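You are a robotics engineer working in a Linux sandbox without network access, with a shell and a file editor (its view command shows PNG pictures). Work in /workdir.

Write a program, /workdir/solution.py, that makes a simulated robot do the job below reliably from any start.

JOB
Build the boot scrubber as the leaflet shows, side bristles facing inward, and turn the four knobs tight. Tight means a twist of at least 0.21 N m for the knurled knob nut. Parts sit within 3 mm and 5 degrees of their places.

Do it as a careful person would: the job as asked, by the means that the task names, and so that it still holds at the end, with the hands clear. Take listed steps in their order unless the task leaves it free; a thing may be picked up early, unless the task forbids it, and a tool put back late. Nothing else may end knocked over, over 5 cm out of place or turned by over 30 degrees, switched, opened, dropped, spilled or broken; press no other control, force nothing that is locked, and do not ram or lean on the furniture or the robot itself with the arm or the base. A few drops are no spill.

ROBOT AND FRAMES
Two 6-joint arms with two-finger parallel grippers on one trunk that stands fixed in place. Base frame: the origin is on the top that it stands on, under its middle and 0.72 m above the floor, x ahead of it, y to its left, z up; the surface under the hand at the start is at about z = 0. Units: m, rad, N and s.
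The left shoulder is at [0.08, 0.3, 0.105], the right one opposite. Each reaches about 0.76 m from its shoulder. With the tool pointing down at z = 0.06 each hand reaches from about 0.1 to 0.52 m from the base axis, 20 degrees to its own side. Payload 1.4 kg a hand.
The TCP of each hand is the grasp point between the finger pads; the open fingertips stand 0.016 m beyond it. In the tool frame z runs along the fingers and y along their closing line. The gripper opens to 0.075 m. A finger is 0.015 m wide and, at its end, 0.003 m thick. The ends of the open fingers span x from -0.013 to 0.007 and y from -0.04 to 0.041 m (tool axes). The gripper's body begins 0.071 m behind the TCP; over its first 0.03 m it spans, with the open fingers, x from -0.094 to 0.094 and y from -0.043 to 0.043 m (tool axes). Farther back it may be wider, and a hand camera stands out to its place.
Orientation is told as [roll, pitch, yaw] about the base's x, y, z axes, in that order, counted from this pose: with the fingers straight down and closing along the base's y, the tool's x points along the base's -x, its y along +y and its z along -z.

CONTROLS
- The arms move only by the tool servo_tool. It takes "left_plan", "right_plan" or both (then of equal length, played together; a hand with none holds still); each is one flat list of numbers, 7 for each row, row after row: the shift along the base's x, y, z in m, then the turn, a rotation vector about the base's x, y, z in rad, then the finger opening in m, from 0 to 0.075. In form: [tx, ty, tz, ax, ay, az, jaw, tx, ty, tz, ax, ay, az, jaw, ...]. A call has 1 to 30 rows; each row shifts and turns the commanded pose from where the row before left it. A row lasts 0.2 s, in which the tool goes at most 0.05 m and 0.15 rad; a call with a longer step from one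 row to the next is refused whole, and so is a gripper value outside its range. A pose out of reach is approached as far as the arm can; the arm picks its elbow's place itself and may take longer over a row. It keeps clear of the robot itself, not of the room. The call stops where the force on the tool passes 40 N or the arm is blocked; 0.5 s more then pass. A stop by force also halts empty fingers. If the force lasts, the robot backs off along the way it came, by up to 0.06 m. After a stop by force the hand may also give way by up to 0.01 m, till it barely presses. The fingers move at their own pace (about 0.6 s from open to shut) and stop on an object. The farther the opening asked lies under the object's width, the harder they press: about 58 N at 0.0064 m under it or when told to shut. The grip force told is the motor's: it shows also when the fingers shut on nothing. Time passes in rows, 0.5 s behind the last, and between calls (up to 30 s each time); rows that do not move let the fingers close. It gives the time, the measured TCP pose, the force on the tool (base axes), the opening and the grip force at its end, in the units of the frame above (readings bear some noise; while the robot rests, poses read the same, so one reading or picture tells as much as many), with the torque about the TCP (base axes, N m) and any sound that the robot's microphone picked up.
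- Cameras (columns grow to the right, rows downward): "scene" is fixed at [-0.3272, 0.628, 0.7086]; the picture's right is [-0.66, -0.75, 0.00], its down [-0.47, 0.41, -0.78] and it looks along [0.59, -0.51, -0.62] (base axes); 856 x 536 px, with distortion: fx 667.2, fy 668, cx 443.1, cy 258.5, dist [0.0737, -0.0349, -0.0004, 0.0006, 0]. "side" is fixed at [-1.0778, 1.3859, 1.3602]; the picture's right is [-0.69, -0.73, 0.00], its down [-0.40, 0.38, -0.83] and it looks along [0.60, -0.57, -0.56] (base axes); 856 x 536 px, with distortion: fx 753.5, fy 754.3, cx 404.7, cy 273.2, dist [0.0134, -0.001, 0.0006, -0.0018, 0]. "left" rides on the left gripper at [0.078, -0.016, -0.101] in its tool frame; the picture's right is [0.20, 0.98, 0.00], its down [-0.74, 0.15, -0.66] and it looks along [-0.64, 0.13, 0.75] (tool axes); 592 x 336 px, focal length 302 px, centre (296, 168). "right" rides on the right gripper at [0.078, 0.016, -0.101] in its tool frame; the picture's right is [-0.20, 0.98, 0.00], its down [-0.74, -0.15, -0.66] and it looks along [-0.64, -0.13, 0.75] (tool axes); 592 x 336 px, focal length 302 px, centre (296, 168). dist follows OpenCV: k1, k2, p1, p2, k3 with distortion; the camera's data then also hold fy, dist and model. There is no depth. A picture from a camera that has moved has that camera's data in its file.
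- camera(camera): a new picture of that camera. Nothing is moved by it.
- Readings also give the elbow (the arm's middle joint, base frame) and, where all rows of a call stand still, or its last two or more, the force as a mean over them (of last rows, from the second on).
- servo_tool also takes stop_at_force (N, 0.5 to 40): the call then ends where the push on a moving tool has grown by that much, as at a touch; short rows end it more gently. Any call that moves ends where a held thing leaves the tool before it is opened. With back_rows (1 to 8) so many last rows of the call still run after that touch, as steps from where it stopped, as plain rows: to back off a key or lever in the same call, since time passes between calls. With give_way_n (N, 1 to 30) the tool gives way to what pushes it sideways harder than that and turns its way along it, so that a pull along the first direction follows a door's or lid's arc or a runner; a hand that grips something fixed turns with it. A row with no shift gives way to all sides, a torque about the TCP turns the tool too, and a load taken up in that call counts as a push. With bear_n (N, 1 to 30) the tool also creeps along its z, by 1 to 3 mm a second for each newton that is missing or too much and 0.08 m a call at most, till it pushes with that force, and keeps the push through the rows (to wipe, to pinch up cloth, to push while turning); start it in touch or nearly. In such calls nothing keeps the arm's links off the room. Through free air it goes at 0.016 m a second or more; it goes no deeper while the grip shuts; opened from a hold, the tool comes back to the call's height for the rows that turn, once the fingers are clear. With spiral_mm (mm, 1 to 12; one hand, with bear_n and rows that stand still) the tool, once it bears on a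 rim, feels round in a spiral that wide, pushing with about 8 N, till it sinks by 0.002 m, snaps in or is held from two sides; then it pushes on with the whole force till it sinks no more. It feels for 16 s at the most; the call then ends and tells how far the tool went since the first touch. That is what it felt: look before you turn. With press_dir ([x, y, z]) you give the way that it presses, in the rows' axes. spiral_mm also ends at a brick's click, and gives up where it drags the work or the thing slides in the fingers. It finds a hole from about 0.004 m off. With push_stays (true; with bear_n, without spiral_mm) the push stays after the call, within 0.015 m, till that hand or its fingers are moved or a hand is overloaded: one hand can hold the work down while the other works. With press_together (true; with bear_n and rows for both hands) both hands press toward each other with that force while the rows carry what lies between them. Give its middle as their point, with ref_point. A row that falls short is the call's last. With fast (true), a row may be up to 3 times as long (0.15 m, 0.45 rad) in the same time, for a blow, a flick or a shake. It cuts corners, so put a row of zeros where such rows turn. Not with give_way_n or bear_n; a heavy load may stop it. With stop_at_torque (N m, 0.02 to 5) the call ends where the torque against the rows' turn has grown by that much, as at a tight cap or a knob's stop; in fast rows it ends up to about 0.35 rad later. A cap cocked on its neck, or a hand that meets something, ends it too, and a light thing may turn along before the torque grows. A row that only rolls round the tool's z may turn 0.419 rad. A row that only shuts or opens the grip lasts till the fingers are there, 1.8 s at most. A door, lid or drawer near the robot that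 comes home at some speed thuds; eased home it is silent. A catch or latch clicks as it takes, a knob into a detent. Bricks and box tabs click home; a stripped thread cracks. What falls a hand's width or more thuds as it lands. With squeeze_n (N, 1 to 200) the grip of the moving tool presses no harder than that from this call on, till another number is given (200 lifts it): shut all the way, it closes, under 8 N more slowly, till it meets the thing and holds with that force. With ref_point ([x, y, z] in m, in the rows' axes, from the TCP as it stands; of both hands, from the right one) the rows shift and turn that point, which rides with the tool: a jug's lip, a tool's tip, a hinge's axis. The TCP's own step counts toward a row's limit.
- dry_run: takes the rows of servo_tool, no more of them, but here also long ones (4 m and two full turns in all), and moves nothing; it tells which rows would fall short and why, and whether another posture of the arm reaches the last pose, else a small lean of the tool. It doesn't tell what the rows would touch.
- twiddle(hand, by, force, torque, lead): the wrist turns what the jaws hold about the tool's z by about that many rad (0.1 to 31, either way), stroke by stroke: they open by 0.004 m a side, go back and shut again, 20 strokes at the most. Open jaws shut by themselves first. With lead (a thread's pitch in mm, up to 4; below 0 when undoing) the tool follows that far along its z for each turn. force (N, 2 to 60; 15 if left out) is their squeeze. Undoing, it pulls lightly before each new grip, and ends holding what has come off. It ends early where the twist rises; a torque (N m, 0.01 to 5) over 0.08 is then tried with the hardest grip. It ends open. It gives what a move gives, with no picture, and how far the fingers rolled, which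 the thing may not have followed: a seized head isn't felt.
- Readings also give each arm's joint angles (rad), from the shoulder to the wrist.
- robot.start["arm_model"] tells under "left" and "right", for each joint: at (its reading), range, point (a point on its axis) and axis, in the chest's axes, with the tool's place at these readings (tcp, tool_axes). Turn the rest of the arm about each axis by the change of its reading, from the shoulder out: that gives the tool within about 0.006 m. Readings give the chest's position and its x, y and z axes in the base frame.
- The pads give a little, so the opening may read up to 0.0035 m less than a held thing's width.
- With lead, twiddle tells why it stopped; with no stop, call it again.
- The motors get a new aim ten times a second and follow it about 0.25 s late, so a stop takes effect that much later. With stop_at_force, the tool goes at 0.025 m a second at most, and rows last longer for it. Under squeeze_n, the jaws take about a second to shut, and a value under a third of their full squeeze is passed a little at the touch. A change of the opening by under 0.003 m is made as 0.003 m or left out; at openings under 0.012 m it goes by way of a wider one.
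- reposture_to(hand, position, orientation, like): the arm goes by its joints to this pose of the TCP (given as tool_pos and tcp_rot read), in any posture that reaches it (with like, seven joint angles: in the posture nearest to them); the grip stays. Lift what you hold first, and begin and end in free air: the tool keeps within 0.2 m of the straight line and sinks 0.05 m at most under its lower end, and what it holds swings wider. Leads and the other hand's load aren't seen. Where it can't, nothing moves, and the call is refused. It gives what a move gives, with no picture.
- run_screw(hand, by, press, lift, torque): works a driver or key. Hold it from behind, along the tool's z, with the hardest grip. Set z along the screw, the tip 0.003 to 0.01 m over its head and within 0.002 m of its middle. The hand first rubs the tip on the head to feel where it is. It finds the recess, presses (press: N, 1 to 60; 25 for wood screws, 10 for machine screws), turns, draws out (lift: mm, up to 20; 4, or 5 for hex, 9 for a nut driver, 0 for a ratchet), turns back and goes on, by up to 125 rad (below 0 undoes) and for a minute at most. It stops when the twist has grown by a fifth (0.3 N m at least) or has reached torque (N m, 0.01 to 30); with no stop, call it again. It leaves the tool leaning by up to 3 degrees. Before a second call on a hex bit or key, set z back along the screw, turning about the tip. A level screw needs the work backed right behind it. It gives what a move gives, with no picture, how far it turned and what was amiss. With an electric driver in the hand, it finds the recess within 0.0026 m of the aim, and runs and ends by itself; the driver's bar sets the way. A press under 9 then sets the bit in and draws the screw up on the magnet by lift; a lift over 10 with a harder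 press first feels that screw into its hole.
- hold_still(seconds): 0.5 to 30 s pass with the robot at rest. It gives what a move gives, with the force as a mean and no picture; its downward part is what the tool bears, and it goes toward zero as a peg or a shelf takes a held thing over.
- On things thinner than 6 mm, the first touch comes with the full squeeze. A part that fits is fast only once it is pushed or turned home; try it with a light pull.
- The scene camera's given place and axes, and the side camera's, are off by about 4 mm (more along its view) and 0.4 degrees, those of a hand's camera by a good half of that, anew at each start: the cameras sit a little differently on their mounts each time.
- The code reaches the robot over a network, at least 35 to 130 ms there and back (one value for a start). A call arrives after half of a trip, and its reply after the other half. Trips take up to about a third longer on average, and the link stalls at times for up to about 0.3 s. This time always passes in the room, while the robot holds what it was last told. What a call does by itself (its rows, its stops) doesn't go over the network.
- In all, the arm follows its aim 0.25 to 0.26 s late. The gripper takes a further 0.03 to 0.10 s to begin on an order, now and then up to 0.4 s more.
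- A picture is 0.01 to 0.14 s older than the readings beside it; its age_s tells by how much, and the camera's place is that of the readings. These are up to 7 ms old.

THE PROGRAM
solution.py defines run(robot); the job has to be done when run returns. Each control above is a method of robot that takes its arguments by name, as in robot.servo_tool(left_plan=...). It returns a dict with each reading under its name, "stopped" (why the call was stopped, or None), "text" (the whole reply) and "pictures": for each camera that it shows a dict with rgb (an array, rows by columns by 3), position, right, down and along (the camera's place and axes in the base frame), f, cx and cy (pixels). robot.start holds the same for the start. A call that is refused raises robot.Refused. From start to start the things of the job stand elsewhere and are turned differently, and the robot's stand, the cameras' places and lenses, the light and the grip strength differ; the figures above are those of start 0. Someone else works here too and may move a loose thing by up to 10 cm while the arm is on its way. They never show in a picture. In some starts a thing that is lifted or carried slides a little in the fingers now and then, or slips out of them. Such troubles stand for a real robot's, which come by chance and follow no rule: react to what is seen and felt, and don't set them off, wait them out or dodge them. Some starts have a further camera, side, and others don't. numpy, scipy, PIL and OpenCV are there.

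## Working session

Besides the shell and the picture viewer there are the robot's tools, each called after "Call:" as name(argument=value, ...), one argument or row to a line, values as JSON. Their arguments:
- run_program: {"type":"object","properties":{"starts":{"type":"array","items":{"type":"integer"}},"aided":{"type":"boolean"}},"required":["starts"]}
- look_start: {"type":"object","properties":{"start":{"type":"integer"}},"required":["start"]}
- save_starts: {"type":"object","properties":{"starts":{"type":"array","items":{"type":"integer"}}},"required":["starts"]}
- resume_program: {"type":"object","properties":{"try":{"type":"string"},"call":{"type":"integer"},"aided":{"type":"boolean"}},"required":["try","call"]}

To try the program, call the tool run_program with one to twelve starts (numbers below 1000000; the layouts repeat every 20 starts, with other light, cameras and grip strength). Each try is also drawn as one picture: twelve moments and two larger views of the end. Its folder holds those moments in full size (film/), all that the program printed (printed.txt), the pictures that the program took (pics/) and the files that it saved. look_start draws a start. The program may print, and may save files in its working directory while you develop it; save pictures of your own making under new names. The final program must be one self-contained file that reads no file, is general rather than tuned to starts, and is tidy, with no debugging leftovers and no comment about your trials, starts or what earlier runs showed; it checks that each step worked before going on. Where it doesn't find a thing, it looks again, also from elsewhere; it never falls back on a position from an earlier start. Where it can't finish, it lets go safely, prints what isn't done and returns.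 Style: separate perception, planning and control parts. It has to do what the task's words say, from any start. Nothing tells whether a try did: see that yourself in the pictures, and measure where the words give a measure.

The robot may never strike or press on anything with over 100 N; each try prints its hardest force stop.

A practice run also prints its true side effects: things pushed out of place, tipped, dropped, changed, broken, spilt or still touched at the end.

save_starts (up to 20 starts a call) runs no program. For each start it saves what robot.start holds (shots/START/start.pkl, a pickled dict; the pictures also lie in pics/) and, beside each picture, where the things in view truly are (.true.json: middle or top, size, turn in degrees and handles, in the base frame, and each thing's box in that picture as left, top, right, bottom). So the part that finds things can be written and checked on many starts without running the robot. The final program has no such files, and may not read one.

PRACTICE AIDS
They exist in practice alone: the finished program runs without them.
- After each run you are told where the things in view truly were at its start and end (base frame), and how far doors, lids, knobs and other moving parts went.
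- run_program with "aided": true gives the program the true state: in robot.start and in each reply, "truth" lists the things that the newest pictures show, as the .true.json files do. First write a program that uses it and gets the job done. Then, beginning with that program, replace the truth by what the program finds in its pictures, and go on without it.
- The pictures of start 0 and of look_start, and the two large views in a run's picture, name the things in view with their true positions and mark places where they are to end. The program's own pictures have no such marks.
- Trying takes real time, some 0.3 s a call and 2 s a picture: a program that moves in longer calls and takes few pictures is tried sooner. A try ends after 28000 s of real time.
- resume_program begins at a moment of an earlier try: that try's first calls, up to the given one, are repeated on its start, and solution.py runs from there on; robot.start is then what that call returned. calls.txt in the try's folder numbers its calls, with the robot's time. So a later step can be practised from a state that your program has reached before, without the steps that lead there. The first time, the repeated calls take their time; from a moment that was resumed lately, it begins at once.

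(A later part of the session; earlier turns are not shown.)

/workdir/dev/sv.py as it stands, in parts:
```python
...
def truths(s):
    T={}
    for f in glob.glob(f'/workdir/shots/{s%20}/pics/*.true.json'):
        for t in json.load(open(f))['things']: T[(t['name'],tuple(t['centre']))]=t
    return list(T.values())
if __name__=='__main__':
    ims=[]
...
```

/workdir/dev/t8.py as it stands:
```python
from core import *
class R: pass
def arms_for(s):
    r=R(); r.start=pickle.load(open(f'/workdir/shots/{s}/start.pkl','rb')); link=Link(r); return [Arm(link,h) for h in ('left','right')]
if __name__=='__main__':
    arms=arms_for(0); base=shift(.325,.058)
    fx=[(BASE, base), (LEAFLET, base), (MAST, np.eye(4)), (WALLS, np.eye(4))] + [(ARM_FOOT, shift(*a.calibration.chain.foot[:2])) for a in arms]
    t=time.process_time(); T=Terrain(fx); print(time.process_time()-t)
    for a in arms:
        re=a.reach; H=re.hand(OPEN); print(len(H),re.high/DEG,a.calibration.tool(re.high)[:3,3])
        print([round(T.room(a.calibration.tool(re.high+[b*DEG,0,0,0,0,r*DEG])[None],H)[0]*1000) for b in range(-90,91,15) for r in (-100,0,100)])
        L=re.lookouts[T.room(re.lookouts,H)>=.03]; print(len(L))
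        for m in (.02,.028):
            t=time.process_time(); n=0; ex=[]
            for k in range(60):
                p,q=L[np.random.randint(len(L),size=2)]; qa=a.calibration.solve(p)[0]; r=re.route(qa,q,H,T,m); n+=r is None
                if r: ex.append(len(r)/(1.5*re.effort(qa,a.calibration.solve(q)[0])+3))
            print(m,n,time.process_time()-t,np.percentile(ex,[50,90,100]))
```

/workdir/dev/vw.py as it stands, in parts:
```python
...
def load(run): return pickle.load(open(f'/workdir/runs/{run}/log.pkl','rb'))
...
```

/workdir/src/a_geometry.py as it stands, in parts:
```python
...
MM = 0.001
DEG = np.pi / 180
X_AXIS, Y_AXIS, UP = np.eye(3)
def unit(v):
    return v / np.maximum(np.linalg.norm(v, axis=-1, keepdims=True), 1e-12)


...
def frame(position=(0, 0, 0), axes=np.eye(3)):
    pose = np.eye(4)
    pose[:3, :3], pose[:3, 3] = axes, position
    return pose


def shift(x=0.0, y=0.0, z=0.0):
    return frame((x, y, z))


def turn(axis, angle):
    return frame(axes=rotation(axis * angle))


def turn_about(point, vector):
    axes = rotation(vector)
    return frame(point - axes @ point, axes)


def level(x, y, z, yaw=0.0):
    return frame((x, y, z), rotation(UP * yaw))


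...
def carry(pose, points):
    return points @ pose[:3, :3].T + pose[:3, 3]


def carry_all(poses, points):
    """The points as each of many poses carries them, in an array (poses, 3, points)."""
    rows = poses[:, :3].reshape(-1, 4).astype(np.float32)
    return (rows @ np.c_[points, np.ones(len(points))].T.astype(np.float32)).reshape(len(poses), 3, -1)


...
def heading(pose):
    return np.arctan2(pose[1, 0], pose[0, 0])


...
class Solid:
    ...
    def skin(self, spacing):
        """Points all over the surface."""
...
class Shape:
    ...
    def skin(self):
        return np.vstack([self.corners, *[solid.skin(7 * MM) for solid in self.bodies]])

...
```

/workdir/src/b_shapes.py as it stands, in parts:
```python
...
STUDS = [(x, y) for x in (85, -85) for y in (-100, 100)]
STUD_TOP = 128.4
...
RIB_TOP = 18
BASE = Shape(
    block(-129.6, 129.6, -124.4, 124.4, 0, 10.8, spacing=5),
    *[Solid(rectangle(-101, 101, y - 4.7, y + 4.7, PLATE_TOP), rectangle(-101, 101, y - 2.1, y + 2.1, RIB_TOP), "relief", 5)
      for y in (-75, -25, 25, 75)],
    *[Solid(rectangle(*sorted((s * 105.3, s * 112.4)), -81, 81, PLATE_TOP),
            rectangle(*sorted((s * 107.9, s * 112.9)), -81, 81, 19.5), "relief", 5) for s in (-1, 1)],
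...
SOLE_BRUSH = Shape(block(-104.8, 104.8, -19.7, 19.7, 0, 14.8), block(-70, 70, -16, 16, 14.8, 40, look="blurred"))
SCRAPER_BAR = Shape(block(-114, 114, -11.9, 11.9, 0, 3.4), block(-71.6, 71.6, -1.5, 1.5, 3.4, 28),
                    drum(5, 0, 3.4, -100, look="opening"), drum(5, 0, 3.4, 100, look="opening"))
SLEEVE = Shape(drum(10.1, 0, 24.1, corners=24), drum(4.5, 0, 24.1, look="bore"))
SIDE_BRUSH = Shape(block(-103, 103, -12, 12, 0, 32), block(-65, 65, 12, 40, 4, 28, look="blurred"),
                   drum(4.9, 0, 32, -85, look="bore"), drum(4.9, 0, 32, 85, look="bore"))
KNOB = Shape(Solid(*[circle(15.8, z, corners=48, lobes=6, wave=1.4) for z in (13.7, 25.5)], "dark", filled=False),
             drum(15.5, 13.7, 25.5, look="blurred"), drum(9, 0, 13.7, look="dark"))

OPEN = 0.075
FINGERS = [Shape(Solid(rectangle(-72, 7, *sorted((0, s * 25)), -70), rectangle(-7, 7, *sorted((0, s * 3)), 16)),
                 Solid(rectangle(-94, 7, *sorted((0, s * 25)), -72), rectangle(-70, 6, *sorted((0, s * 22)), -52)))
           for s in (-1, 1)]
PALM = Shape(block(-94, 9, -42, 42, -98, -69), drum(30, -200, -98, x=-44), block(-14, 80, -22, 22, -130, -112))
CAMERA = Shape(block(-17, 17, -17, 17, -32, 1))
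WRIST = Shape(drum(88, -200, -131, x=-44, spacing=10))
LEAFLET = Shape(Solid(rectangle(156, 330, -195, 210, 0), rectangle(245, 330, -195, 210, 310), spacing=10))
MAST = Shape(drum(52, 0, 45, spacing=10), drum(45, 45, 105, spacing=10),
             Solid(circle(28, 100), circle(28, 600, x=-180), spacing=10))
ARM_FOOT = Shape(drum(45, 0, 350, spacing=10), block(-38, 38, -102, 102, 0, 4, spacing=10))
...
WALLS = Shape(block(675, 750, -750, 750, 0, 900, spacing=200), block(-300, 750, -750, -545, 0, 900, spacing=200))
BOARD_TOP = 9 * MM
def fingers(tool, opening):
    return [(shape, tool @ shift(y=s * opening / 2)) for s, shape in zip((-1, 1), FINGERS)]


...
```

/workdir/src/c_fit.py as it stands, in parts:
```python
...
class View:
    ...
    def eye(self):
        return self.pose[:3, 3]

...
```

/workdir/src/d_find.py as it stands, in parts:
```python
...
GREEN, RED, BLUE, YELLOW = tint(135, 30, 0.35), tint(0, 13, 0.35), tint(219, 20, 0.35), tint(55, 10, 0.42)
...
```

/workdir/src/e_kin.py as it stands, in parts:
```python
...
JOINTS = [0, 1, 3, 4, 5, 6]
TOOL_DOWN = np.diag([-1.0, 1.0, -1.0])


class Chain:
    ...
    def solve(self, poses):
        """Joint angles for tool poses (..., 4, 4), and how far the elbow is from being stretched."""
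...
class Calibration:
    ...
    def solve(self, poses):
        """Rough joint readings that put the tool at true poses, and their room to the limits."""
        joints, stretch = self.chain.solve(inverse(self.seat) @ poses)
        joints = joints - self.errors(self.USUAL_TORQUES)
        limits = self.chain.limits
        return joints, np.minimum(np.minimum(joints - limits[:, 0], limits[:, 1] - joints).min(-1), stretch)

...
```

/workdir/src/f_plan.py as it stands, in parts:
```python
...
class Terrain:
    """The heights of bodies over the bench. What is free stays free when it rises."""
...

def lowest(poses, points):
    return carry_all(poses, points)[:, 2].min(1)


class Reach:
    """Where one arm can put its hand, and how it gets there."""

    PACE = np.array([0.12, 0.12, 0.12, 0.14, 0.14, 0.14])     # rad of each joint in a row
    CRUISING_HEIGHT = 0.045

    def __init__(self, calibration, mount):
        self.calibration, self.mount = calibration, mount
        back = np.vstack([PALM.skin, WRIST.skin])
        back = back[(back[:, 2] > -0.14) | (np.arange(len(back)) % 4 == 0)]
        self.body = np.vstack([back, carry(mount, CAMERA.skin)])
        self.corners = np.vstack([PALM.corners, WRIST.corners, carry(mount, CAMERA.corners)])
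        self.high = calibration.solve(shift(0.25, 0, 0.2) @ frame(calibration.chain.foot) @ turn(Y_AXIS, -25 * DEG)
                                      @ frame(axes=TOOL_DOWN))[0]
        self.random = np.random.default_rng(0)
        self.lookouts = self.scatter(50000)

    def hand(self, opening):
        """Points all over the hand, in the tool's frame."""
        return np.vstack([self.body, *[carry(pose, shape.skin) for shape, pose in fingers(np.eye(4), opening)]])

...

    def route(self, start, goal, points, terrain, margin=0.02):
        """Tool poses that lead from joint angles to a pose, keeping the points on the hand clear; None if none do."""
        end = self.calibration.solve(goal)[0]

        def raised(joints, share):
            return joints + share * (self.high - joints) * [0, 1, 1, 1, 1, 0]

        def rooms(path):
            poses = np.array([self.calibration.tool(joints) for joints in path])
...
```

View /workdir/start0/pics/000_scene.png

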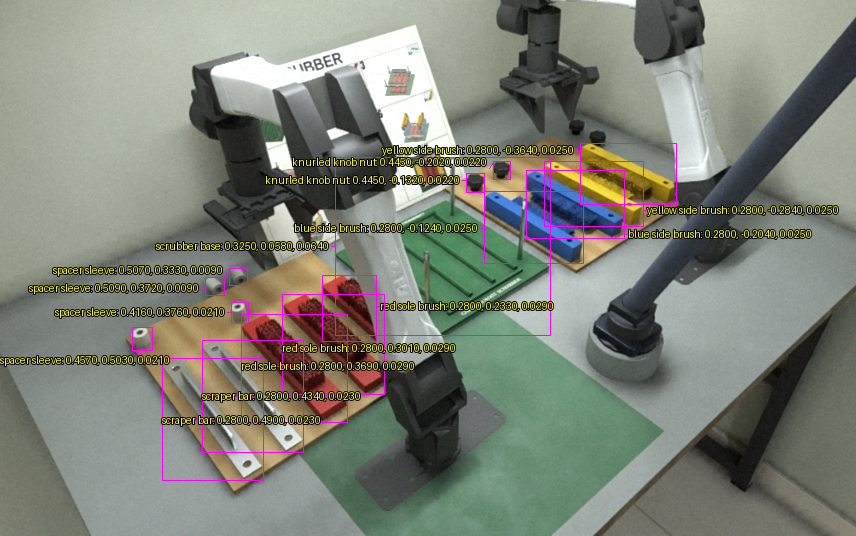

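```bash
cd /workdir; cat > src/d_kit.py <<'EOF'
# =============================================================================
# The kit: how its parts lie, how they can be held, and where they go
# =============================================================================

@dataclass(eq=False)
class Grasp:
    pose: np.ndarray        # of the tool, in the part's frame
    width: float
    cost: float = 0.0
    precise: bool = True    # whether the part can be fitted when it is held so


@dataclass(eq=False)
class Rest:
    """A way to lie on a level top."""
    pose: np.ndarray
    headings: np.ndarray    # those that look different
    leans: tuple = ()       # (axis, degrees) by which the part may be off when it is let go to lie so


@dataclass(eq=False)
class Kind:
    name: str
    shape: Shape
    colour: callable
    rests: list
    symmetries: np.ndarray
    grasps: list
    seats: list             # poses in the frame of the scrubber's base
    holes: np.ndarray       # where the studs enter
    phases: tuple = ()      # of a round part: turns about its axis to try in fits

    @property
    def entry(self):
        """The height at which the part first meets the scrubber."""
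        return STUD_TOP * MM if len(self.holes) else RIB_TOP * MM


@dataclass(eq=False)
class Part:
    kind: Kind
    pose: np.ndarray
    fitted: bool = False

    @property
    def body(self):
        return self.kind.shape, self.pose

    @property
    def middle(self):
        return carry(self.pose, self.kind.shape.middle)


def rest(shape, axis, degrees, period, step, leans=()):
    tipped = turn(axis, degrees * DEG)
    pose = frame(-np.r_[carry(tipped, shape.middle)[:2], carry(tipped, shape.corners)[:, 2].min()]) @ tipped
    return Rest(pose, np.arange(0, period, step) * DEG, leans)


def grasps(point, depth, width, tilts, cost=0.0, roll=0, spin=0, precise=True):
    """Grasps with the fingertips `depth` beyond a point (mm), tilted about their closing line (degrees).

    Without roll and spin they come from above and close along y, with the camera towards -x.
    """
    centre = frame(np.multiply(point, MM)) @ turn(X_AXIS, roll * DEG) @ turn(UP, spin * DEG)
    return [Grasp(centre @ turn(Y_AXIS, -tilt * DEG) @ frame(axes=TOOL_DOWN) @ shift(z=depth * MM - FINGERTIP),
                  width * MM, cost + 0.4 * min(abs(tilt) / 45, 1) ** 2, precise) for tilt in tilts]


def spins(step):
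    return np.array([turn(UP, angle * DEG) for angle in range(0, 360, step)])


def on_studs(height):
    return [shift(x * MM, y * MM, height * MM) for x, y in STUDS]


def side_brush(name, colour, height):
    holds = [grasp for spin, sign in ((0, -1), (180, 1)) for x, cost in ((0, 0.4), (20, 0.1), (40, 0))
             for grasp in grasps((sign * x, 14, 20), 9, 52, LONG_TILTS, cost, spin=spin)]
    return Kind(f"{name} side brush", SIDE_BRUSH, colour, [rest(SIDE_BRUSH, X_AXIS, 0, 360, 3, LEVEL)], spins(360), holds,
                [level(0, y * MM, height * MM, yaw) for y, yaw in ((-100, 0), (100, np.pi))],
                np.array([[-85, 0, 0], [85, 0, 0]]) * MM)


LONG_TILTS = (-25, -12, 0, 12, 22, 32, 40)
ROUND_TILTS = (-90, -65, -52, -45, -36, -25, -12, 0, 12, 25, 36, 45, 52, 65, 90)
LEVEL = ((X_AXIS, 0),)
NEARLY_LEVEL = (*LEVEL, (Y_AXIS, 9), (Y_AXIS, -9))

SOLE = Kind(
    "red sole brush", SOLE_BRUSH, RED, [rest(SOLE_BRUSH, X_AXIS, 0, 180, 3, LEVEL)], spins(180),
    [grasp for x, cost in ((-30, 0), (0, 0), (30, 0.4)) for grasp in grasps((x, 0, 29), 9, 31, LONG_TILTS, cost)],
    [shift(0, y * MM, 10 * MM) for y in (-50, 0, 50)], np.zeros((0, 3)))
BAR = Kind(
    "scraper bar", SCRAPER_BAR, grey,
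    [rest(SCRAPER_BAR, X_AXIS, 0, 180, 2, (*LEVEL, (X_AXIS, 42), (X_AXIS, 48))), rest(SCRAPER_BAR, X_AXIS, 113, 360, 3),
     rest(SCRAPER_BAR, X_AXIS, 22, 360, 3)], spins(180),
    [grasp for x, cost in ((-50, 0), (-28, 0.2), (0, 0.7)) for grasp in grasps((x, 0, 19), 8, 3, LONG_TILTS, cost)]
    + [grasp for spin in (0, 180) for grasp in grasps((0, 7, 1.7), 4, 3.4, (0,), 1, roll=-90, spin=spin, precise=False)],
    [level(x * MM, 0, 25 * MM, np.pi / 2) for x in (85, -85)], np.array([[-100, 0, 0], [100, 0, 0]]) * MM)
SPACER = Kind(
    "sleeve", SLEEVE, grey, [rest(SLEEVE, X_AXIS, 0, 1, 1, NEARLY_LEVEL), rest(SLEEVE, Y_AXIS, 90, 180, 15, LEVEL)],
    np.concatenate([spins(15), spins(15) @ turn_about(SLEEVE.middle, Y_AXIS * np.pi)]),
    grasps((0, 0, 14), 9, 20, ROUND_TILTS[3:-3]) + grasps((0, 0, 18), 6, 20, (-12, 0, 12), 0.5)
    + grasps((0, 0, 12), 4, 20, (-65, -52, -45, 45, 52, 65), 0.3)
    + grasps((0, 5, 12), 4, 24, (0,), 0.5, roll=-90, precise=False),
    on_studs(28), np.zeros((1, 3)), phases=(0,))
BLUE_SIDE, YELLOW_SIDE = side_brush("blue", BLUE, 52), side_brush("yellow", YELLOW, 84)
NUT = Kind(
    "knob", KNOB, black,
    [rest(KNOB, X_AXIS, 0, 60, 15, NEARLY_LEVEL), rest(KNOB, Y_AXIS, 90, 360, 20, LEVEL), rest(KNOB, Y_AXIS, 180, 60, 15),
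     rest(KNOB, Y_AXIS, 65, 360, 20)], spins(15),
    grasps((0, 0, 20), 9, 32, ROUND_TILTS[3:-3]) + grasps((0, 0, 20), 5, 32, ROUND_TILTS, 0.4, precise=False)
    + grasps((0, 0, 4.5), 5, 18, (-142, -135, -128, 128, 135, 142, 180), 0.5, precise=False),
    on_studs(116), np.zeros((1, 3)), phases=(0, 20 * DEG, -20 * DEG))
KINDS = (SOLE, BAR, SPACER, BLUE_SIDE, YELLOW_SIDE, NUT)       # in the leaflet's order


EOF
python - <<'EOF'
import re
p='/workdir/src/b_shapes.py'; s=open(p).read()
s=s.replace("OPEN = 0.075\n","OPEN = 0.075\nFINGERTIP = 0.016\nTOOL_DOWN = np.diag([-1.0, 1.0, -1.0])\n")
open(p,'w').write(s)
p='/workdir/src/e_kin.py'; s=open(p).read()
s=s.replace("TOOL_DOWN = np.diag([-1.0, 1.0, -1.0])\n","")
open(p,'w').write(s)
p='/workdir/src/f_plan.py'; s=open(p).read()
s=s.replace('''    def route(self''','''    def strain(self, tools, opening, terrain, floor=0.0):
        """What it costs to have the hand at each pose: infinitely much where it can't be there."""
        tips = np.vstack([carry(pose, shape.corners) for shape, pose in fingers(np.eye(4), opening)])
        able = np.flatnonzero((lowest(tools, tips) > floor) & (lowest(tools, self.corners) > floor + 6 * MM))
        ease = self.calibration.solve(tools[able])[1]
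        able, ease = able[ease > 0.04], ease[ease > 0.04]
        room = terrain.room(tools[able], self.hand(opening))
        costs = np.full(len(tools), np.inf)
        costs[able] = np.where(room > 1.5 * MM, 6 * np.exp(-room / (4 * MM)) + 2 * np.exp(-ease / 0.07), np.inf)
        return costs

    def hover(self, tool, least, most):
        """The tool drawn back from what it straddles by as much as it reaches with ease."""
        poses = np.array([drawn_back(tool, distance) for distance in np.linspace(most, least, 8)])
        return poses[np.argmax(np.minimum(self.calibration.solve(poses)[1], 0.15))]

    def route(self''')
s=s.replace('''def lowest(poses, points):
    return carry_all(poses, points)[:, 2].min(1)
''','''def lowest(poses, points):
    return (poses[:, 2, :3] @ points.T).min(1) + poses[:, 2, 3]


def drawn_back(tools, distance):
    """Tool poses moved as nearly upward as the plane of the pads allows."""
    closing, moved = tools[..., :3, 1], tools.copy()
    moved[..., :3, 3] += distance * unit(UP - closing[..., 2:] * closing)
    return moved
''')
open(p,'w').write(s)
EOF
cat > src/g_transfer.py <<'EOF'
# =============================================================================
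# Planning: how a part gets from where it lies to its seat
# =============================================================================

TAKE_GAP, RELEASE_GAP = 7 * MM, 5 * MM      # between each open finger and the part
STAGE_EDGE = 0.155                          # the bench nearer than this is bare, and parts can be set down on it
STAGE_SPOTS = [(x, y) for x in (0.095, 0.125) for y in (-0.15, -0.09, -0.03, 0.03, 0.09, 0.15)]
FIRST_TURN = 90 * DEG                       # that a knob must get before it is let go


@dataclass
class Stop:
    """A hand at a part: the part's pose in the labelling that goes with the grasp, and the tool's."""
    cost: float
    pose: np.ndarray = None
    tool: np.ndarray = None
    seated: bool = False


class Transfer:
    """Finds the cheapest chain of grasps that brings a part to a seat, by way of the bare bench if need be."""

    SET_DOWN_COST = 3.0
    DROPS = np.array([0, 10, 20, 30]) * MM      # that a part may slide down its studs by itself
    WOBBLES = (0, 12 * DEG, -12 * DEG)          # off the part's own axes, which the closing fingers put right

    def __init__(self, kind, seat, terrain):
        self.kind, self.seat, self.terrain = kind, seat, terrain
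        self.stages, self.remaining, self.puts = [], None, {}

    def seating(self, reach, grasp):
        """The best way to fit the part when it is held so."""
        kind = self.kind
        if not grasp.precise:
            return Stop(np.inf)
        above = kind.entry - self.seat[2, 3]
        drops = [above] if kind is NUT else self.DROPS if len(kind.holes) else [0]
        poses = self.seat @ kind.symmetries
        path = [shift(z=above + (0.012 if len(kind.holes) else 0.05))]
        if kind is NUT:
            path += [shift(z=above) @ turn_about(self.seat[:3, 3], -UP * FIRST_TURN * share) for share in (0.5, 1)]
        opening = grasp.width + 2 * RELEASE_GAP
        costs = np.max([reach.strain(motion @ poses @ grasp.pose, opening, self.terrain) for motion in path], 0)
        poses, costs = poses[np.isfinite(costs)], costs[np.isfinite(costs)]
        stops = [Stop(np.inf)]
        for drop in drops:
            raised = shift(z=drop) @ poses
            totals = costs + reach.strain(raised @ grasp.pose, opening, self.terrain) + 40 * (drop - drops[0])
            stops += [Stop(cost, pose, pose @ grasp.pose, True) for cost, pose in zip(totals, raised)]
        return min(stops, key=lambda stop: stop.cost)

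    def takings(self, reach, grasp, poses, terrain, floor, wobbles=(0,)):
        """The costs (poses, ways) of taking a part at each pose, and for each way its labelling and tool pose.

        The poses must differ only in place and heading.
        """
        ways = [(symmetry, symmetry @ grasp.pose @ turn_about(10 * MM * UP, X_AXIS * wobble), 5 * abs(wobble))
                for symmetry in self.kind.symmetries for wobble in wobbles]
        ways = [way for way in ways if poses[0, 2] @ way[1][:, 2] < -0.6 and abs(poses[0, 2] @ way[1][:, 1]) < 0.5]
        if not ways:
            return np.full((len(poses), 1), np.inf), [None], [None]
        labels, holds, extra = map(np.array, zip(*ways))
        tools = (poses[:, None] @ holds).reshape(-1, 4, 4)
        opening = grasp.width + 2 * TAKE_GAP
        costs = reach.strain(tools, opening, terrain, floor) + 2 * np.abs(tools[:, 2, 1])
        costs[reach.calibration.solve(drawn_back(tools, 0.045))[1] < 0.04] = np.inf
        return costs.reshape(len(poses), -1) + extra, labels, holds

    def taking(self, reach, grasp, part, terrain):
        """The best way to take a part with a grasp."""
        floor = 1 * MM + (BOARD_TOP if part.middle[0] > STAGE_EDGE else 0)
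        costs, labels, holds = self.takings(reach, grasp, part.pose[None], terrain, floor, self.WOBBLES)
        best = costs.argmin()
        if np.isinf(costs[0, best]):
            return Stop(np.inf)
        return Stop(costs[0, best] + grasp.cost, part.pose @ labels[best], part.pose @ holds[best])

    def lay_out_stages(self):
        """For each way to lie: the poses on the bare bench that have room."""
        shape = self.kind.shape
        for way in self.kind.rests:
            yaws = [0] if self.kind.phases and way is self.kind.rests[0] else np.arange(0, 360, 20) * DEG
            poses = np.array([level(x, y, 0, yaw) @ way.pose for x, y in STAGE_SPOTS for yaw in yaws])
            poses = poses[carry_all(poses, shape.corners)[:, 0].max(1) < STAGE_EDGE]
            poses = poses[self.terrain.room(poses, shape.skin) > 15 * MM]
            if way.leans and len(poses):
                self.stages.append((way, poses))

    def puttings(self, reach, grasp):
        """The ways to set the part down when it is held so: its poses, the stages that they lead to, and their costs."""
        if (reach, grasp) not in self.puts:
            shape, first, found = self.kind.shape, 0, [(np.zeros((0, 4, 4)), np.zeros(0, int), np.zeros(0))]
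            for way, poses in self.stages:
                for symmetry, (axis, degrees) in itertools.product(self.kind.symmetries, way.leans):
                    lean = symmetry @ turn_about(shape.middle, axis * degrees * DEG)
                    _, closing, along, _ = poses[0, 2] @ lean @ grasp.pose
                    if along < -0.6 and (abs(closing) < 0.1 or abs(degrees) > 30):
                        leaning = poses @ lean
                        leaning[:, 2, 3] -= lowest(leaning, shape.corners)
                        found.append((leaning, first + np.arange(len(poses)), np.full(len(poses), abs(degrees) / 15)))
                first += len(poses)
            poses, stages, costs = map(np.concatenate, zip(*found))
            costs += reach.strain(poses @ grasp.pose, grasp.width + 2 * RELEASE_GAP, self.terrain, 1 * MM)
            self.puts[reach, grasp] = poses, stages, costs + self.SET_DOWN_COST
        return self.puts[reach, grasp]

    def putting(self, reach, grasp):
        """The best way to set the part down, with all that is still to do then counted in."""
        poses, stages, costs = self.puttings(reach, grasp)
        if not len(poses):
            return Stop(np.inf)
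        totals = costs + self.remaining[stages]
        best = totals.argmin()
        return Stop(totals[best], poses[best], poses[best] @ grasp.pose)

    def rate_stages(self, seatings):
        """Works out what it costs to get the part from each stage to its seat, given the costs of seating it."""
        self.lay_out_stages()
        takes = {hold: np.concatenate([[], *[self.takings(*hold, poses, self.terrain, 1 * MM)[0].min(1)
                                             for _, poses in self.stages]]) + hold[1].cost for hold in seatings}
        onward = seatings
        for _ in range(4):
            self.remaining = np.min([takes[hold] + onward[hold] for hold in takes], 0)
            onward = {hold: min(cost, self.putting(*hold).cost) for hold, cost in seatings.items()}
        return onward

    def choose(self, reaches, parts, terrains):
        """The part to take next, with the reach, the grasp and the stop to take it by; None if there is no way."""
        seatings = {hold: self.seating(*hold).cost for hold in itertools.product(reaches, self.kind.grasps)}
        picks = [(part, *hold, self.taking(*hold, part, terrain))
                 for part, terrain in zip(parts, terrains) for hold in seatings]

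        def best(onward):
            pick = min(picks, key=lambda pick: pick[3].cost + onward[pick[1:3]])
            return pick, pick[3].cost + onward[pick[1:3]]

        pick, self.cost = best(seatings)
        if self.cost > self.SET_DOWN_COST + 0.5:
            pick, self.cost = best(self.rate_stages(seatings))
        return pick if np.isfinite(self.cost) else None

    def destination(self, reach, grasp):
        """Where to bring the part now that it is held so."""
        stop = self.seating(reach, grasp)
        if self.remaining is None and np.isinf(stop.cost):
            self.rate_stages({(reach, other): 0.0 for other in self.kind.grasps})
        return stop if self.remaining is None else min(stop, self.putting(reach, grasp), key=lambda stop: stop.cost)


EOF
cat > dev/t11.py <<'EOF'
from core import *
from t8 import arms_for
from sv import truths
names={SOLE:'red',BAR:'scraper',SPACER:'spacer',BLUE_SIDE:'blue',YELLOW_SIDE:'yellow',NUT:'knurled'}
import json
def parts_for(s):
    P=[]
    for t in truths(s):
        for k,n in names.items():
            if t['name'].startswith(n):
                c=np.array(t['centre']); yaw=t.get('yaw',0)*DEG; tilt=t.get('tilt',0)
                if k in (SOLE,BLUE_SIDE,YELLOW_SIDE): yaw-=np.pi/2
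                R=level(0,0,0,yaw)
                if k is BAR and tilt>100: R=R@turn(X_AXIS,113*DEG); c=c+[0,0,.003]
                if k is SPACER and tilt>60: R=R@turn(Y_AXIS,np.pi/2); c[2]=.010
                P.append(Part(k,frame(c)@R@frame(-k.shape.middle)))
    extra={1:[(.453,-.462,180),(.44,-.33,0)],8:[(.429,-.422,90),(.47,-.3,0)]}.get(s,[(.43,-.49,0),(.47,-.3,0)])
    for x,y,t in extra: P.append(Part(NUT,level(x,y,0,.4)@rest(KNOB,Y_AXIS,t,1,1).pose))
    return P
def desc(T):
    z=T[:3,2]; return f"({T[0,3]/MM:.0f},{T[1,3]/MM:.0f},{T[2,3]/MM:.0f}) tilt{np.arccos(-z[2])/DEG:.0f}"
if __name__=='__main__':
  for s in map(int,sys.argv[1:]):
    arms=arms_for(s); base=shift(.375 if s==16 else .325,.058); P=parts_for(s); t0=time.process_time()
    fx=[(BASE, base), (LEAFLET, base), (MAST, np.eye(4)), (WALLS, np.eye(4))] + [(ARM_FOOT, shift(*a.calibration.chain.foot[:2])) for a in arms]
    side={a.reach:a.side[0] for a in arms}; print('--- start',s,len(P))
    for k in KINDS:
        for seat in k.seats:
            line=k.name[:6]+' '
            for leg in range(6):
                loose=[p for p in P if p.kind is k and not p.fitted]
                if not loose: break
                Ts=[Terrain(fx+[q.body for q in P if q is not p]) for p in loose]
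                T=Transfer(k,base@seat,Terrain(fx+[q.body for q in P if not (q.kind is k and not q.fitted and q.middle[0]<STAGE_EDGE)]))
                r=T.choose([a.reach for a in arms],loose,Ts)
                if r is None: line+='NO PLAN'; break
                part,reach,g,stop=r; d=T.destination(reach,g)
                line+=f"| {T.cost:.1f} {side[reach]} g{k.grasps.index(g)} c{stop.cost:.1f} {desc(stop.tool)} > {desc(d.tool)} "
                if d.seated: line+=f"drop{(d.pose[2,3]-seat[2,3])/MM:.0f} c{d.cost:.1f}"; part.pose=base@seat; part.fitted=True; break
                ps,st,_=T.puttings(reach,g); i=st[np.argmin([np.abs(p-d.pose).sum() for p in ps])]; part.pose=np.concatenate([p for _,p in T.stages])[i]
            print(line)
    print('cpu',round(time.process_time()-t0,1))
EOF
python - <<'EOF'
import json,glob
print(json.load(open(glob.glob('/workdir/shots/0/pics/*scene.true.json')[0]))['things'][:4])
EOF
cd dev; python t11.py 0 16
```

```text
[{'name': 'scrubber base', 'centre': [0.325, 0.058, 0.064], 'size': [0.25, 0.26, 0.128], 'yaw': -90.0, 'tilt': 0, 'foot_top_z': [0.0, 0.129], 'box': [335, 157, 550, 335]}, {'name': 'red sole brush', 'centre': [0.28, 0.233, 0.029], 'size': [0.04, 0.21, 0.04], 'yaw': -90.0, 'tilt': 0, 'foot_top_z': [0.009, 0.049], 'box': [322, 275, 376, 341]}, {'name': 'red sole brush', 'centre': [0.28, 0.301, 0.029], 'size': [0.04, 0.21, 0.04], 'yaw': -90.0, 'tilt': 0, 'foot_top_z': [0.009, 0.049], 'box': [282, 294, 384, 394]}, {'name': 'red sole brush', 'centre': [0.28, 0.369, 0.029], 'size': [0.04, 0.21, 0.04], 'yaw': -90.0, 'tilt': 0, 'foot_top_z': [0.009, 0.049], 'box': [241, 314, 347, 422]}]
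--- start 0 17
red so | 0.6 l g3 c0.2 (249,369,45) tilt12 > (294,8,46) tilt12 drop0 c0.4
red so | 2.4 l g3 c0.2 (249,233,45) tilt12 > (294,58,46) tilt12 drop0 c2.2
red so | 2.2 l g10 c0.0 (279,301,45) tilt12 > (324,108,46) tilt12 drop0 c2.2
scrape | 1.9 l g12 c0.4 (248,490,35) tilt32 > (410,90,81) tilt32 drop30 c1.5
scrape | 1.5 l g3 c0.0 (228,434,36) tilt12 > (240,110,82) tilt12 drop30 c1.5
sleeve | 1.5 l g7 c0.3 (453,503,29) tilt36 > (410,-38,58) tilt36 drop10 c1.2
sleeve | 1.3 l g2 c0.1 (415,379,29) tilt25 > (410,161,58) tilt25 drop10 c1.1
sleeve NO PLAN
sleeve NO PLAN
blue s | 1.2 r g17 c0.5 (239,-204,36) tilt12 > (284,-28,79) tilt12 drop0 c0.7
blue s | 0.7 l g38 c0.2 (239,-124,36) tilt12 > (284,144,79) tilt12 drop0 c0.4
yellow | 1.2 r g11 c0.7 (257,-364,35) tilt22 > (302,-28,120) tilt22 drop10 c0.5
yellow NO PLAN
knob | 0.6 r g6 c0.2 (442,-203,36) tilt25 > (409,-45,155) tilt25 drop12 c0.5
knob | 3.5 r g4 c0.0 (470,-300,27) tilt0 > (125,-150,27) tilt0 | 0.5 l g6 c0.1 (125,-147,26) tilt25 > (407,157,155) tilt25 drop12 c0.4
knob | 0.7 r g7 c0.3 (441,-133,35) tilt36 > (241,-46,154) tilt36 drop12 c0.4
knob | 4.2 r g13 c0.7 (431,-484,29) tilt36 > (131,-152,29) tilt36 | 0.5 l g6 c0.1 (125,-147,26) tilt25 > (237,158,155) tilt25 drop12 c0.4
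cpu 53.7
--- start 16 17
red so | 0.7 l g3 c0.2 (299,301,45) tilt12 > (344,8,46) tilt12 drop0 c0.4
red so | 2.3 l g3 c0.1 (299,233,45) tilt12 > (344,58,46) tilt12 drop0 c2.2
red so | 2.3 l g3 c0.1 (299,369,45) tilt12 > (344,108,46) tilt12 drop0 c2.2
scrape | 2.4 l g12 c0.4 (298,490,35) tilt32 > (460,90,81) tilt32 drop30 c2.0
scrape | 1.6 l g3 c0.0 (278,434,36) tilt12 > (290,110,82) tilt12 drop30 c1.5
sleeve | 2.4 l g7 c0.3 (466,325,29) tilt36 > (458,-38,58) tilt36 drop10 c2.1
sleeve | 1.5 l g1 c0.3 (524,468,29) tilt36 > (460,162,58) tilt36 drop10 c1.2
sleeve | 1.3 l g7 c0.3 (491,244,29) tilt36 > (290,-38,58) tilt36 drop10 c1.0
sleeve | 1.3 l g1 c0.3 (532,319,29) tilt36 > (290,162,58) tilt36 drop10 c1.1
blue s | 1.3 r g18 c0.9 (287,-204,35) tilt22 > (332,-28,78) tilt22 drop0 c0.5
blue s | 0.8 l g39 c0.4 (287,-124,35) tilt22 > (332,144,78) tilt22 drop0 c0.4
yellow | 1.1 r g18 c0.6 (287,-364,35) tilt22 > (332,-28,120) tilt22 drop10 c0.5
yellow NO PLAN
knob | 0.7 r g7 c0.3 (490,-180,35) tilt36 > (459,-46,154) tilt36 drop12 c0.4
knob | 3.6 r g4 c0.0 (470,-300,27) tilt0 > (125,-90,27) tilt0 | 0.5 l g6 c0.1 (126,-87,26) tilt25 > (457,157,155) tilt25 drop12 c0.4
knob | 1.1 r g7 c0.7 (486,-110,35) tilt36 > (290,-46,154) tilt36 drop12 c0.4
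knob | 4.2 r g19 c0.7 (429,-484,29) tilt36 > (128,24,29) tilt36 | 0.5 l g6 c0.1 (125,33,26) tilt25 > (287,157,155) tilt25 drop12 c0.4
cpu 32.5
```

```bash
cd /workdir; python - <<'EOF'
p='/workdir/src/g_transfer.py'; s=open(p).read()
s=s.replace("np.arange(0, 360, 20) * DEG\n","np.arange(0, 360, 22.5) * DEG\n")
open(p,'w').write(s)
EOF
cd dev; cat > t12.py <<'EOF'
from t11 import *
arms=arms_for(0); re=arms[0].reach
print(len(re.body),len(re.hand(.03)),[len(f.skin) for f in FINGERS],len(PALM.skin),len(WRIST.skin),len(CAMERA.skin))
base=shift(.325,.058)
fx=[(BASE, base), (LEAFLET, base), (MAST, np.eye(4)), (WALLS, np.eye(4))] + [(ARM_FOOT, shift(*a.calibration.chain.foot[:2])) for a in arms]
t=time.process_time(); Te=Terrain(fx); print('terrain',time.process_time()-t)
for k in (YELLOW_SIDE,SPACER):
    T=Transfer(k,base@k.seats[1],Te); T.lay_out_stages(); print([(len(p)) for w,p in T.stages])
    for a in arms:
        for i,g in enumerate(k.grasps):
            print(a.side[0],i,'seat',round(T.seating(a.reach,g).cost,1),'take',[round(T.takings(a.reach,g,p,Te,.001)[0].min(),1) for w,p in T.stages],'put',round(T.puttings(a.reach,g)[2].min(initial=99),1),end=' ; ') if i%3==0 or k is SPACER else 0
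        print()
P=[p for p in parts_for(0) if p.kind is SPACER]
for p in P: print(p.middle,[(i,round(T.taking(re,g,p,Te).cost,1)) for i,g in enumerate(SPACER.grasps) if np.isfinite(T.taking(re,g,p,Te).cost)])
EOF
python t12.py
```

```text
2286 3230 [472, 472] 1406 1738 122
terrain 0.042177554000000006
[6]
l 0 seat inf take [np.float64(inf)] put 3.4 ; l 3 seat inf take [np.float64(0.0)] put 3.0 ; l 6 seat inf take [np.float64(0.0)] put 3.0 ; l 9 seat inf take [np.float64(0.0)] put 3.0 ; l 12 seat inf take [np.float64(0.0)] put 3.0 ; l 15 seat inf take [np.float64(0.1)] put 3.1 ; l 18 seat inf take [np.float64(0.0)] put 3.0 ; l 21 seat inf take [np.float64(0.5)] put 3.4 ; l 24 seat 0.1 take [np.float64(0.0)] put 3.0 ; l 27 seat 0.0 take [np.float64(0.0)] put 3.0 ; l 30 seat inf take [np.float64(0.0)] put 3.0 ; l 33 seat 0.0 take [np.float64(0.0)] put 3.0 ; l 36 seat inf take [np.float64(0.0)] put 3.0 ; l 39 seat 0.1 take [np.float64(0.0)] put 3.0 ; 
r 0 seat inf take [np.float64(0.5)] put 3.4 ; r 3 seat inf take [np.float64(0.0)] put 3.0 ; r 6 seat inf take [np.float64(0.0)] put 3.0 ; r 9 seat inf take [np.float64(0.0)] put 3.0 ; r 12 seat inf take [np.float64(0.0)] put 3.0 ; r 15 seat inf take [np.float64(0.0)] put 3.0 ; r 18 seat inf take [np.float64(0.0)] put 3.0 ; r 21 seat inf take [np.float64(inf)] put 3.4 ; r 24 seat inf take [np.float64(0.0)] put 3.0 ; r 27 seat inf take [np.float64(0.0)] put 3.0 ; r 30 seat inf take [np.float64(0.0)] put 3.0 ; r 33 seat inf take [np.float64(0.0)] put 3.0 ; r 36 seat inf take [np.float64(0.1)] put 3.1 ; r 39 seat inf take [np.float64(0.0)] put 3.0 ; 
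[12, 192]
l 0 seat 0.7 take [np.float64(inf), np.float64(inf)] put 3.7 ; l 1 seat 0.7 take [np.float64(0.1), np.float64(inf)] put 3.1 ; l 2 seat 0.7 take [np.float64(0.1), np.float64(inf)] put 3.1 ; l 3 seat 1.9 take [np.float64(0.0), np.float64(inf)] put 3.0 ; l 4 seat inf take [np.float64(0.0), np.float64(inf)] put 3.0 ; l 5 seat 1.7 take [np.float64(0.0), np.float64(inf)] put 3.0 ; l 6 seat 1.4 take [np.float64(0.0), np.float64(inf)] put 3.0 ; l 7 seat 1.1 take [np.float64(0.0), np.float64(inf)] put 3.0 ; l 8 seat 1.0 take [np.float64(0.0), np.float64(inf)] put 3.0 ; l 9 seat 1.9 take [np.float64(0.0), np.float64(inf)] put 3.0 ; l 10 seat inf take [np.float64(0.0), np.float64(inf)] put 3.0 ; l 11 seat 1.6 take [np.float64(0.0), np.float64(inf)] put 3.0 ; l 12 seat 1.9 take [np.float64(inf), np.float64(0.0)] put 3.0 ; l 13 seat 0.6 take [np.float64(inf), np.float64(0.0)] put 3.0 ; l 14 seat 0.6 take [np.float64(inf), np.float64(0.0)] put 3.0 ; l 15 seat 0.7 take [np.float64(0.0), np.float64(inf)] put 3.0 ; l 16 seat 0.6 take [np.float64(inf), np.float64(0.2)] put 3.2 ; l 17 seat 1.5 take [np.float64(inf), np.float64(0.2)] put 3.2 ; l 18 seat inf take [np.float64(inf), np.float64(0.0)] put 3.0 ; 
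r 0 seat inf take [np.float64(inf), np.float64(inf)] put 3.6 ; r 1 seat inf take [np.float64(0.0), np.float64(inf)] put 3.0 ; r 2 seat inf take [np.float64(0.0), np.float64(inf)] put 3.0 ; r 3 seat inf take [np.float64(0.0), np.float64(inf)] put 3.0 ; r 4 seat inf take [np.float64(0.0), np.float64(inf)] put 3.0 ; r 5 seat inf take [np.float64(0.0), np.float64(inf)] put 3.0 ; r 6 seat inf take [np.float64(0.0), np.float64(inf)] put 3.0 ; r 7 seat inf take [np.float64(0.0), np.float64(inf)] put 3.0 ; r 8 seat 1.7 take [np.float64(0.0), np.float64(inf)] put 3.0 ; r 9 seat inf take [np.float64(0.0), np.float64(inf)] put 3.0 ; r 10 seat inf take [np.float64(0.0), np.float64(inf)] put 3.0 ; r 11 seat inf take [np.float64(0.0), np.float64(inf)] put 3.0 ; r 12 seat inf take [np.float64(inf), np.float64(0.0)] put 3.0 ; r 13 seat inf take [np.float64(inf), np.float64(0.0)] put 3.0 ; r 14 seat inf take [np.float64(inf), np.float64(0.0)] put 3.0 ; r 15 seat 1.6 take [np.float64(0.0), np.float64(inf)] put 3.0 ; r 16 seat 1.1 take [np.float64(inf), np.float64(0.0)] put 3.0 ; r 17 seat 2.6 take [np.float64(inf), np.float64(0.0)] put 3.0 ; r 18 seat inf take [np.float64(inf), np.float64(0.0)] put 3.0 ; 
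[0.509 0.372 0.01 ] []
[0.507 0.333 0.01 ] []
[0.416 0.376 0.021] [(1, np.float64(0.3)), (2, np.float64(0.1)), (3, np.float64(0.0)), (4, np.float64(0.0)), (5, np.float64(0.0)), (6, np.float64(0.1)), (7, np.float64(0.3)), (8, np.float64(0.4)), (9, np.float64(0.5)), (10, np.float64(0.5)), (11, np.float64(0.5)), (15, np.float64(0.7))]
[0.457 0.503 0.021] [(1, np.float64(0.3)), (2, np.float64(0.1)), (3, np.float64(0.0)), (4, np.float64(0.0)), (5, np.float64(0.0)), (6, np.float64(0.1)), (7, np.float64(0.3)), (8, np.float64(0.4)), (9, np.float64(0.5)), (10, np.float64(0.5)), (11, np.float64(0.5)), (15, np.float64(0.7))]
```

```bash
cd /workdir; python - <<'EOF'
p='/workdir/src/g_transfer.py'; s=open(p).read()
s=s.replace("""        floor = 1 * MM + (BOARD_TOP if part.middle[0] > STAGE_EDGE else 0)
""","""        floor = max(lowest(part.pose[None], part.kind.shape.corners)[0] + 1 * MM,
                    BOARD_TOP - 1 * MM if part.middle[0] > STAGE_EDGE else 0)
""")
s=s.replace("TAKE_GAP, RELEASE_GAP = 7 * MM, 5 * MM ","TAKE_GAP, RELEASE_GAP = 6 * MM, 4 * MM ")
s=s.replace("""opening, self.terrain) for motion in path], 0)""","""opening, self.terrain, slack=SLACK) for motion in path], 0)""")
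s=s.replace("""reach.strain(raised @ grasp.pose, opening, self.terrain) + 40""","""reach.strain(raised @ grasp.pose, opening, self.terrain, slack=SLACK) + 60""")
s=s.replace("FIRST_TURN =","SLACK = 1.7 * MM                            # how far off a hand may be that holds a part on its seat\nFIRST_TURN =")
open(p,'w').write(s)
p='/workdir/src/f_plan.py'; s=open(p).read()
s=s.replace("def strain(self, tools, opening, terrain, floor=0.0):","def strain(self, tools, opening, terrain, floor=0.0, slack=4 * MM):")
s=s.replace("6 * np.exp(-room / (4 * MM))","6 * np.exp(-room / slack)")
s=s.replace("""        back = np.vstack([PALM.skin, WRIST.skin])
        back = back[(back[:, 2] > -0.14) | (np.arange(len(back)) % 4 == 0)]
        self.body = np.vstack([back, carry(mount, CAMERA.skin)])
""","""        self.body = np.vstack([PALM.skin[PALM.skin[:, 2] > -0.135], WRIST.bodies[0].skin(18 * MM), carry(mount, CAMERA.skin)])
""")
open(p,'w').write(s)
p='/workdir/src/d_kit.py'; s=open(p).read()
s=s.replace("    + grasps((0, 5, 12), 4, 24, (0,), 0.5, roll=-90, precise=False),","    + [grasp for y in (4, 6.5) for grasp in grasps((0, y, 12), 4, 24, (0,), y / 8, roll=-90, precise=False)],")
open(p,'w').write(s)
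EOF
cd dev; python -m cProfile -s tottime t11.py 0 | cut -c1-260 | head -45
```

```text
--- start 0 17
red so | 0.2 l g3 c0.2 (249,233,45) tilt12 > (294,8,46) tilt12 drop0 c0.0
red so | 0.7 l g2 c0.1 (250,369,45) tilt0 > (295,58,46) tilt0 drop0 c0.6
red so | 0.6 l g10 c0.0 (279,301,45) tilt12 > (324,108,46) tilt12 drop0 c0.6
scrape | 1.5 l g4 c0.1 (227,434,35) tilt22 > (410,111,61) tilt22 drop10 c1.4
scrape | 0.9 l g3 c0.0 (228,490,36) tilt12 > (240,110,62) tilt12 drop10 c0.9
sleeve | 1.0 l g7 c0.3 (453,503,29) tilt36 > (408,-38,58) tilt36 drop10 c0.8
sleeve | 1.0 l g2 c0.1 (415,379,29) tilt25 > (410,161,58) tilt25 drop10 c0.9
sleeve | 9.1 l g19 c4.5 (500,372,26) tilt30 > (125,-145,28) tilt15 | 1.6 r g16 c0.9 (118,-150,20) tilt38 > (231,-44,47) tilt52 drop0 c0.7
sleeve | 5.8 l g19 c1.3 (498,334,26) tilt30 > (86,-146,26) tilt30 | 1.5 l g14 c0.8 (98,-142,19) tilt45 > (240,166,48) tilt45 drop0 c0.7
blue s | 0.7 r g18 c0.6 (237,-204,35) tilt22 > (282,-28,78) tilt22 drop0 c0.1
blue s | 0.3 l g39 c0.3 (237,-124,35) tilt22 > (282,144,78) tilt22 drop0 c0.0
yellow | 0.8 r g11 c0.7 (257,-364,35) tilt22 > (302,-28,110) tilt22 drop0 c0.1
yellow NO PLAN
knob | 0.2 r g6 c0.1 (467,-301,26) tilt25 > (409,-45,155) tilt25 drop12 c0.1
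knob | 2.4 l g8 c2.4 (441,-199,34) tilt46 > (406,156,153) tilt45 drop12 c0.0
knob | 0.3 r g7 c0.3 (441,-133,35) tilt36 > (240,-46,154) tilt36 drop12 c0.0
knob | 0.4 r g8 c0.4 (429,-485,25) tilt45 > (241,153,153) tilt45 drop12 c0.0
cpu 35.7
         6627805 function calls (6611473 primitive calls) in 26.597 seconds

   Ordered by: internal time

   ncalls  tottime  percall  cumtime  percall filename:lineno(function)
     5762    4.112    0.001    9.420    0.002 f_plan.py:33(room)
   103610    2.394    0.000    2.394    0.000 {method 'reduce' of 'numpy.ufunc' objects}
     2278    1.595    0.001   11.456    0.005 g_transfer.py:53(takings)
   155266    1.459    0.000    1.459    0.000 {Rodrigues}
     7567    1.331    0.000    3.541    0.000 e_kin.py:33(solve)
       57    0.895    0.016    1.956    0.034 f_plan.py:12(__init__)
    23912    0.893    0.000    0.946    0.000 _methods.py:98(_clip)
   219612    0.778    0.000    1.060    0.000 _twodim_base_impl.py:176(eye)
   146745    0.737    0.000    3.318    0.000 a_geometry.py:52(turn_about)
     8725    0.701    0.000    0.701    0.000 {method 'nonzero' of 'numpy.ndarray' objects}
    27495    0.679    0.000    2.252    0.000 numeric.py:1556(cross)
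     8904    0.623    0.000    1.706    0.000 f_plan.py:38(<genexpr>)
   165121    0.545    0.000    0.837    0.000 numeric.py:1420(normalize_axis_tuple)
   208086    0.516    0.000    1.509    0.000 a_geometry.py:38(frame)
     5757    0.451    0.000   14.597    0.003 f_plan.py:92(strain)
     2973    0.440    0.000    0.724    0.000 a_geometry.py:69(carry_all)
    10646    0.406    0.000    0.516    0.000 _index_tricks_impl.py:344(__getitem__)
      855    0.382    0.000    0.382    0.000 {dilate}
    82511    0.380    0.000    1.399    0.000 numeric.py:1482(moveaxis)
    27988    0.336    0.000    0.336    0.000 a_geometry.py:65(carry)
    69946    0.308    0.000    0.308    0.000 {method 'astype' of 'numpy.ndarray' objects}
```

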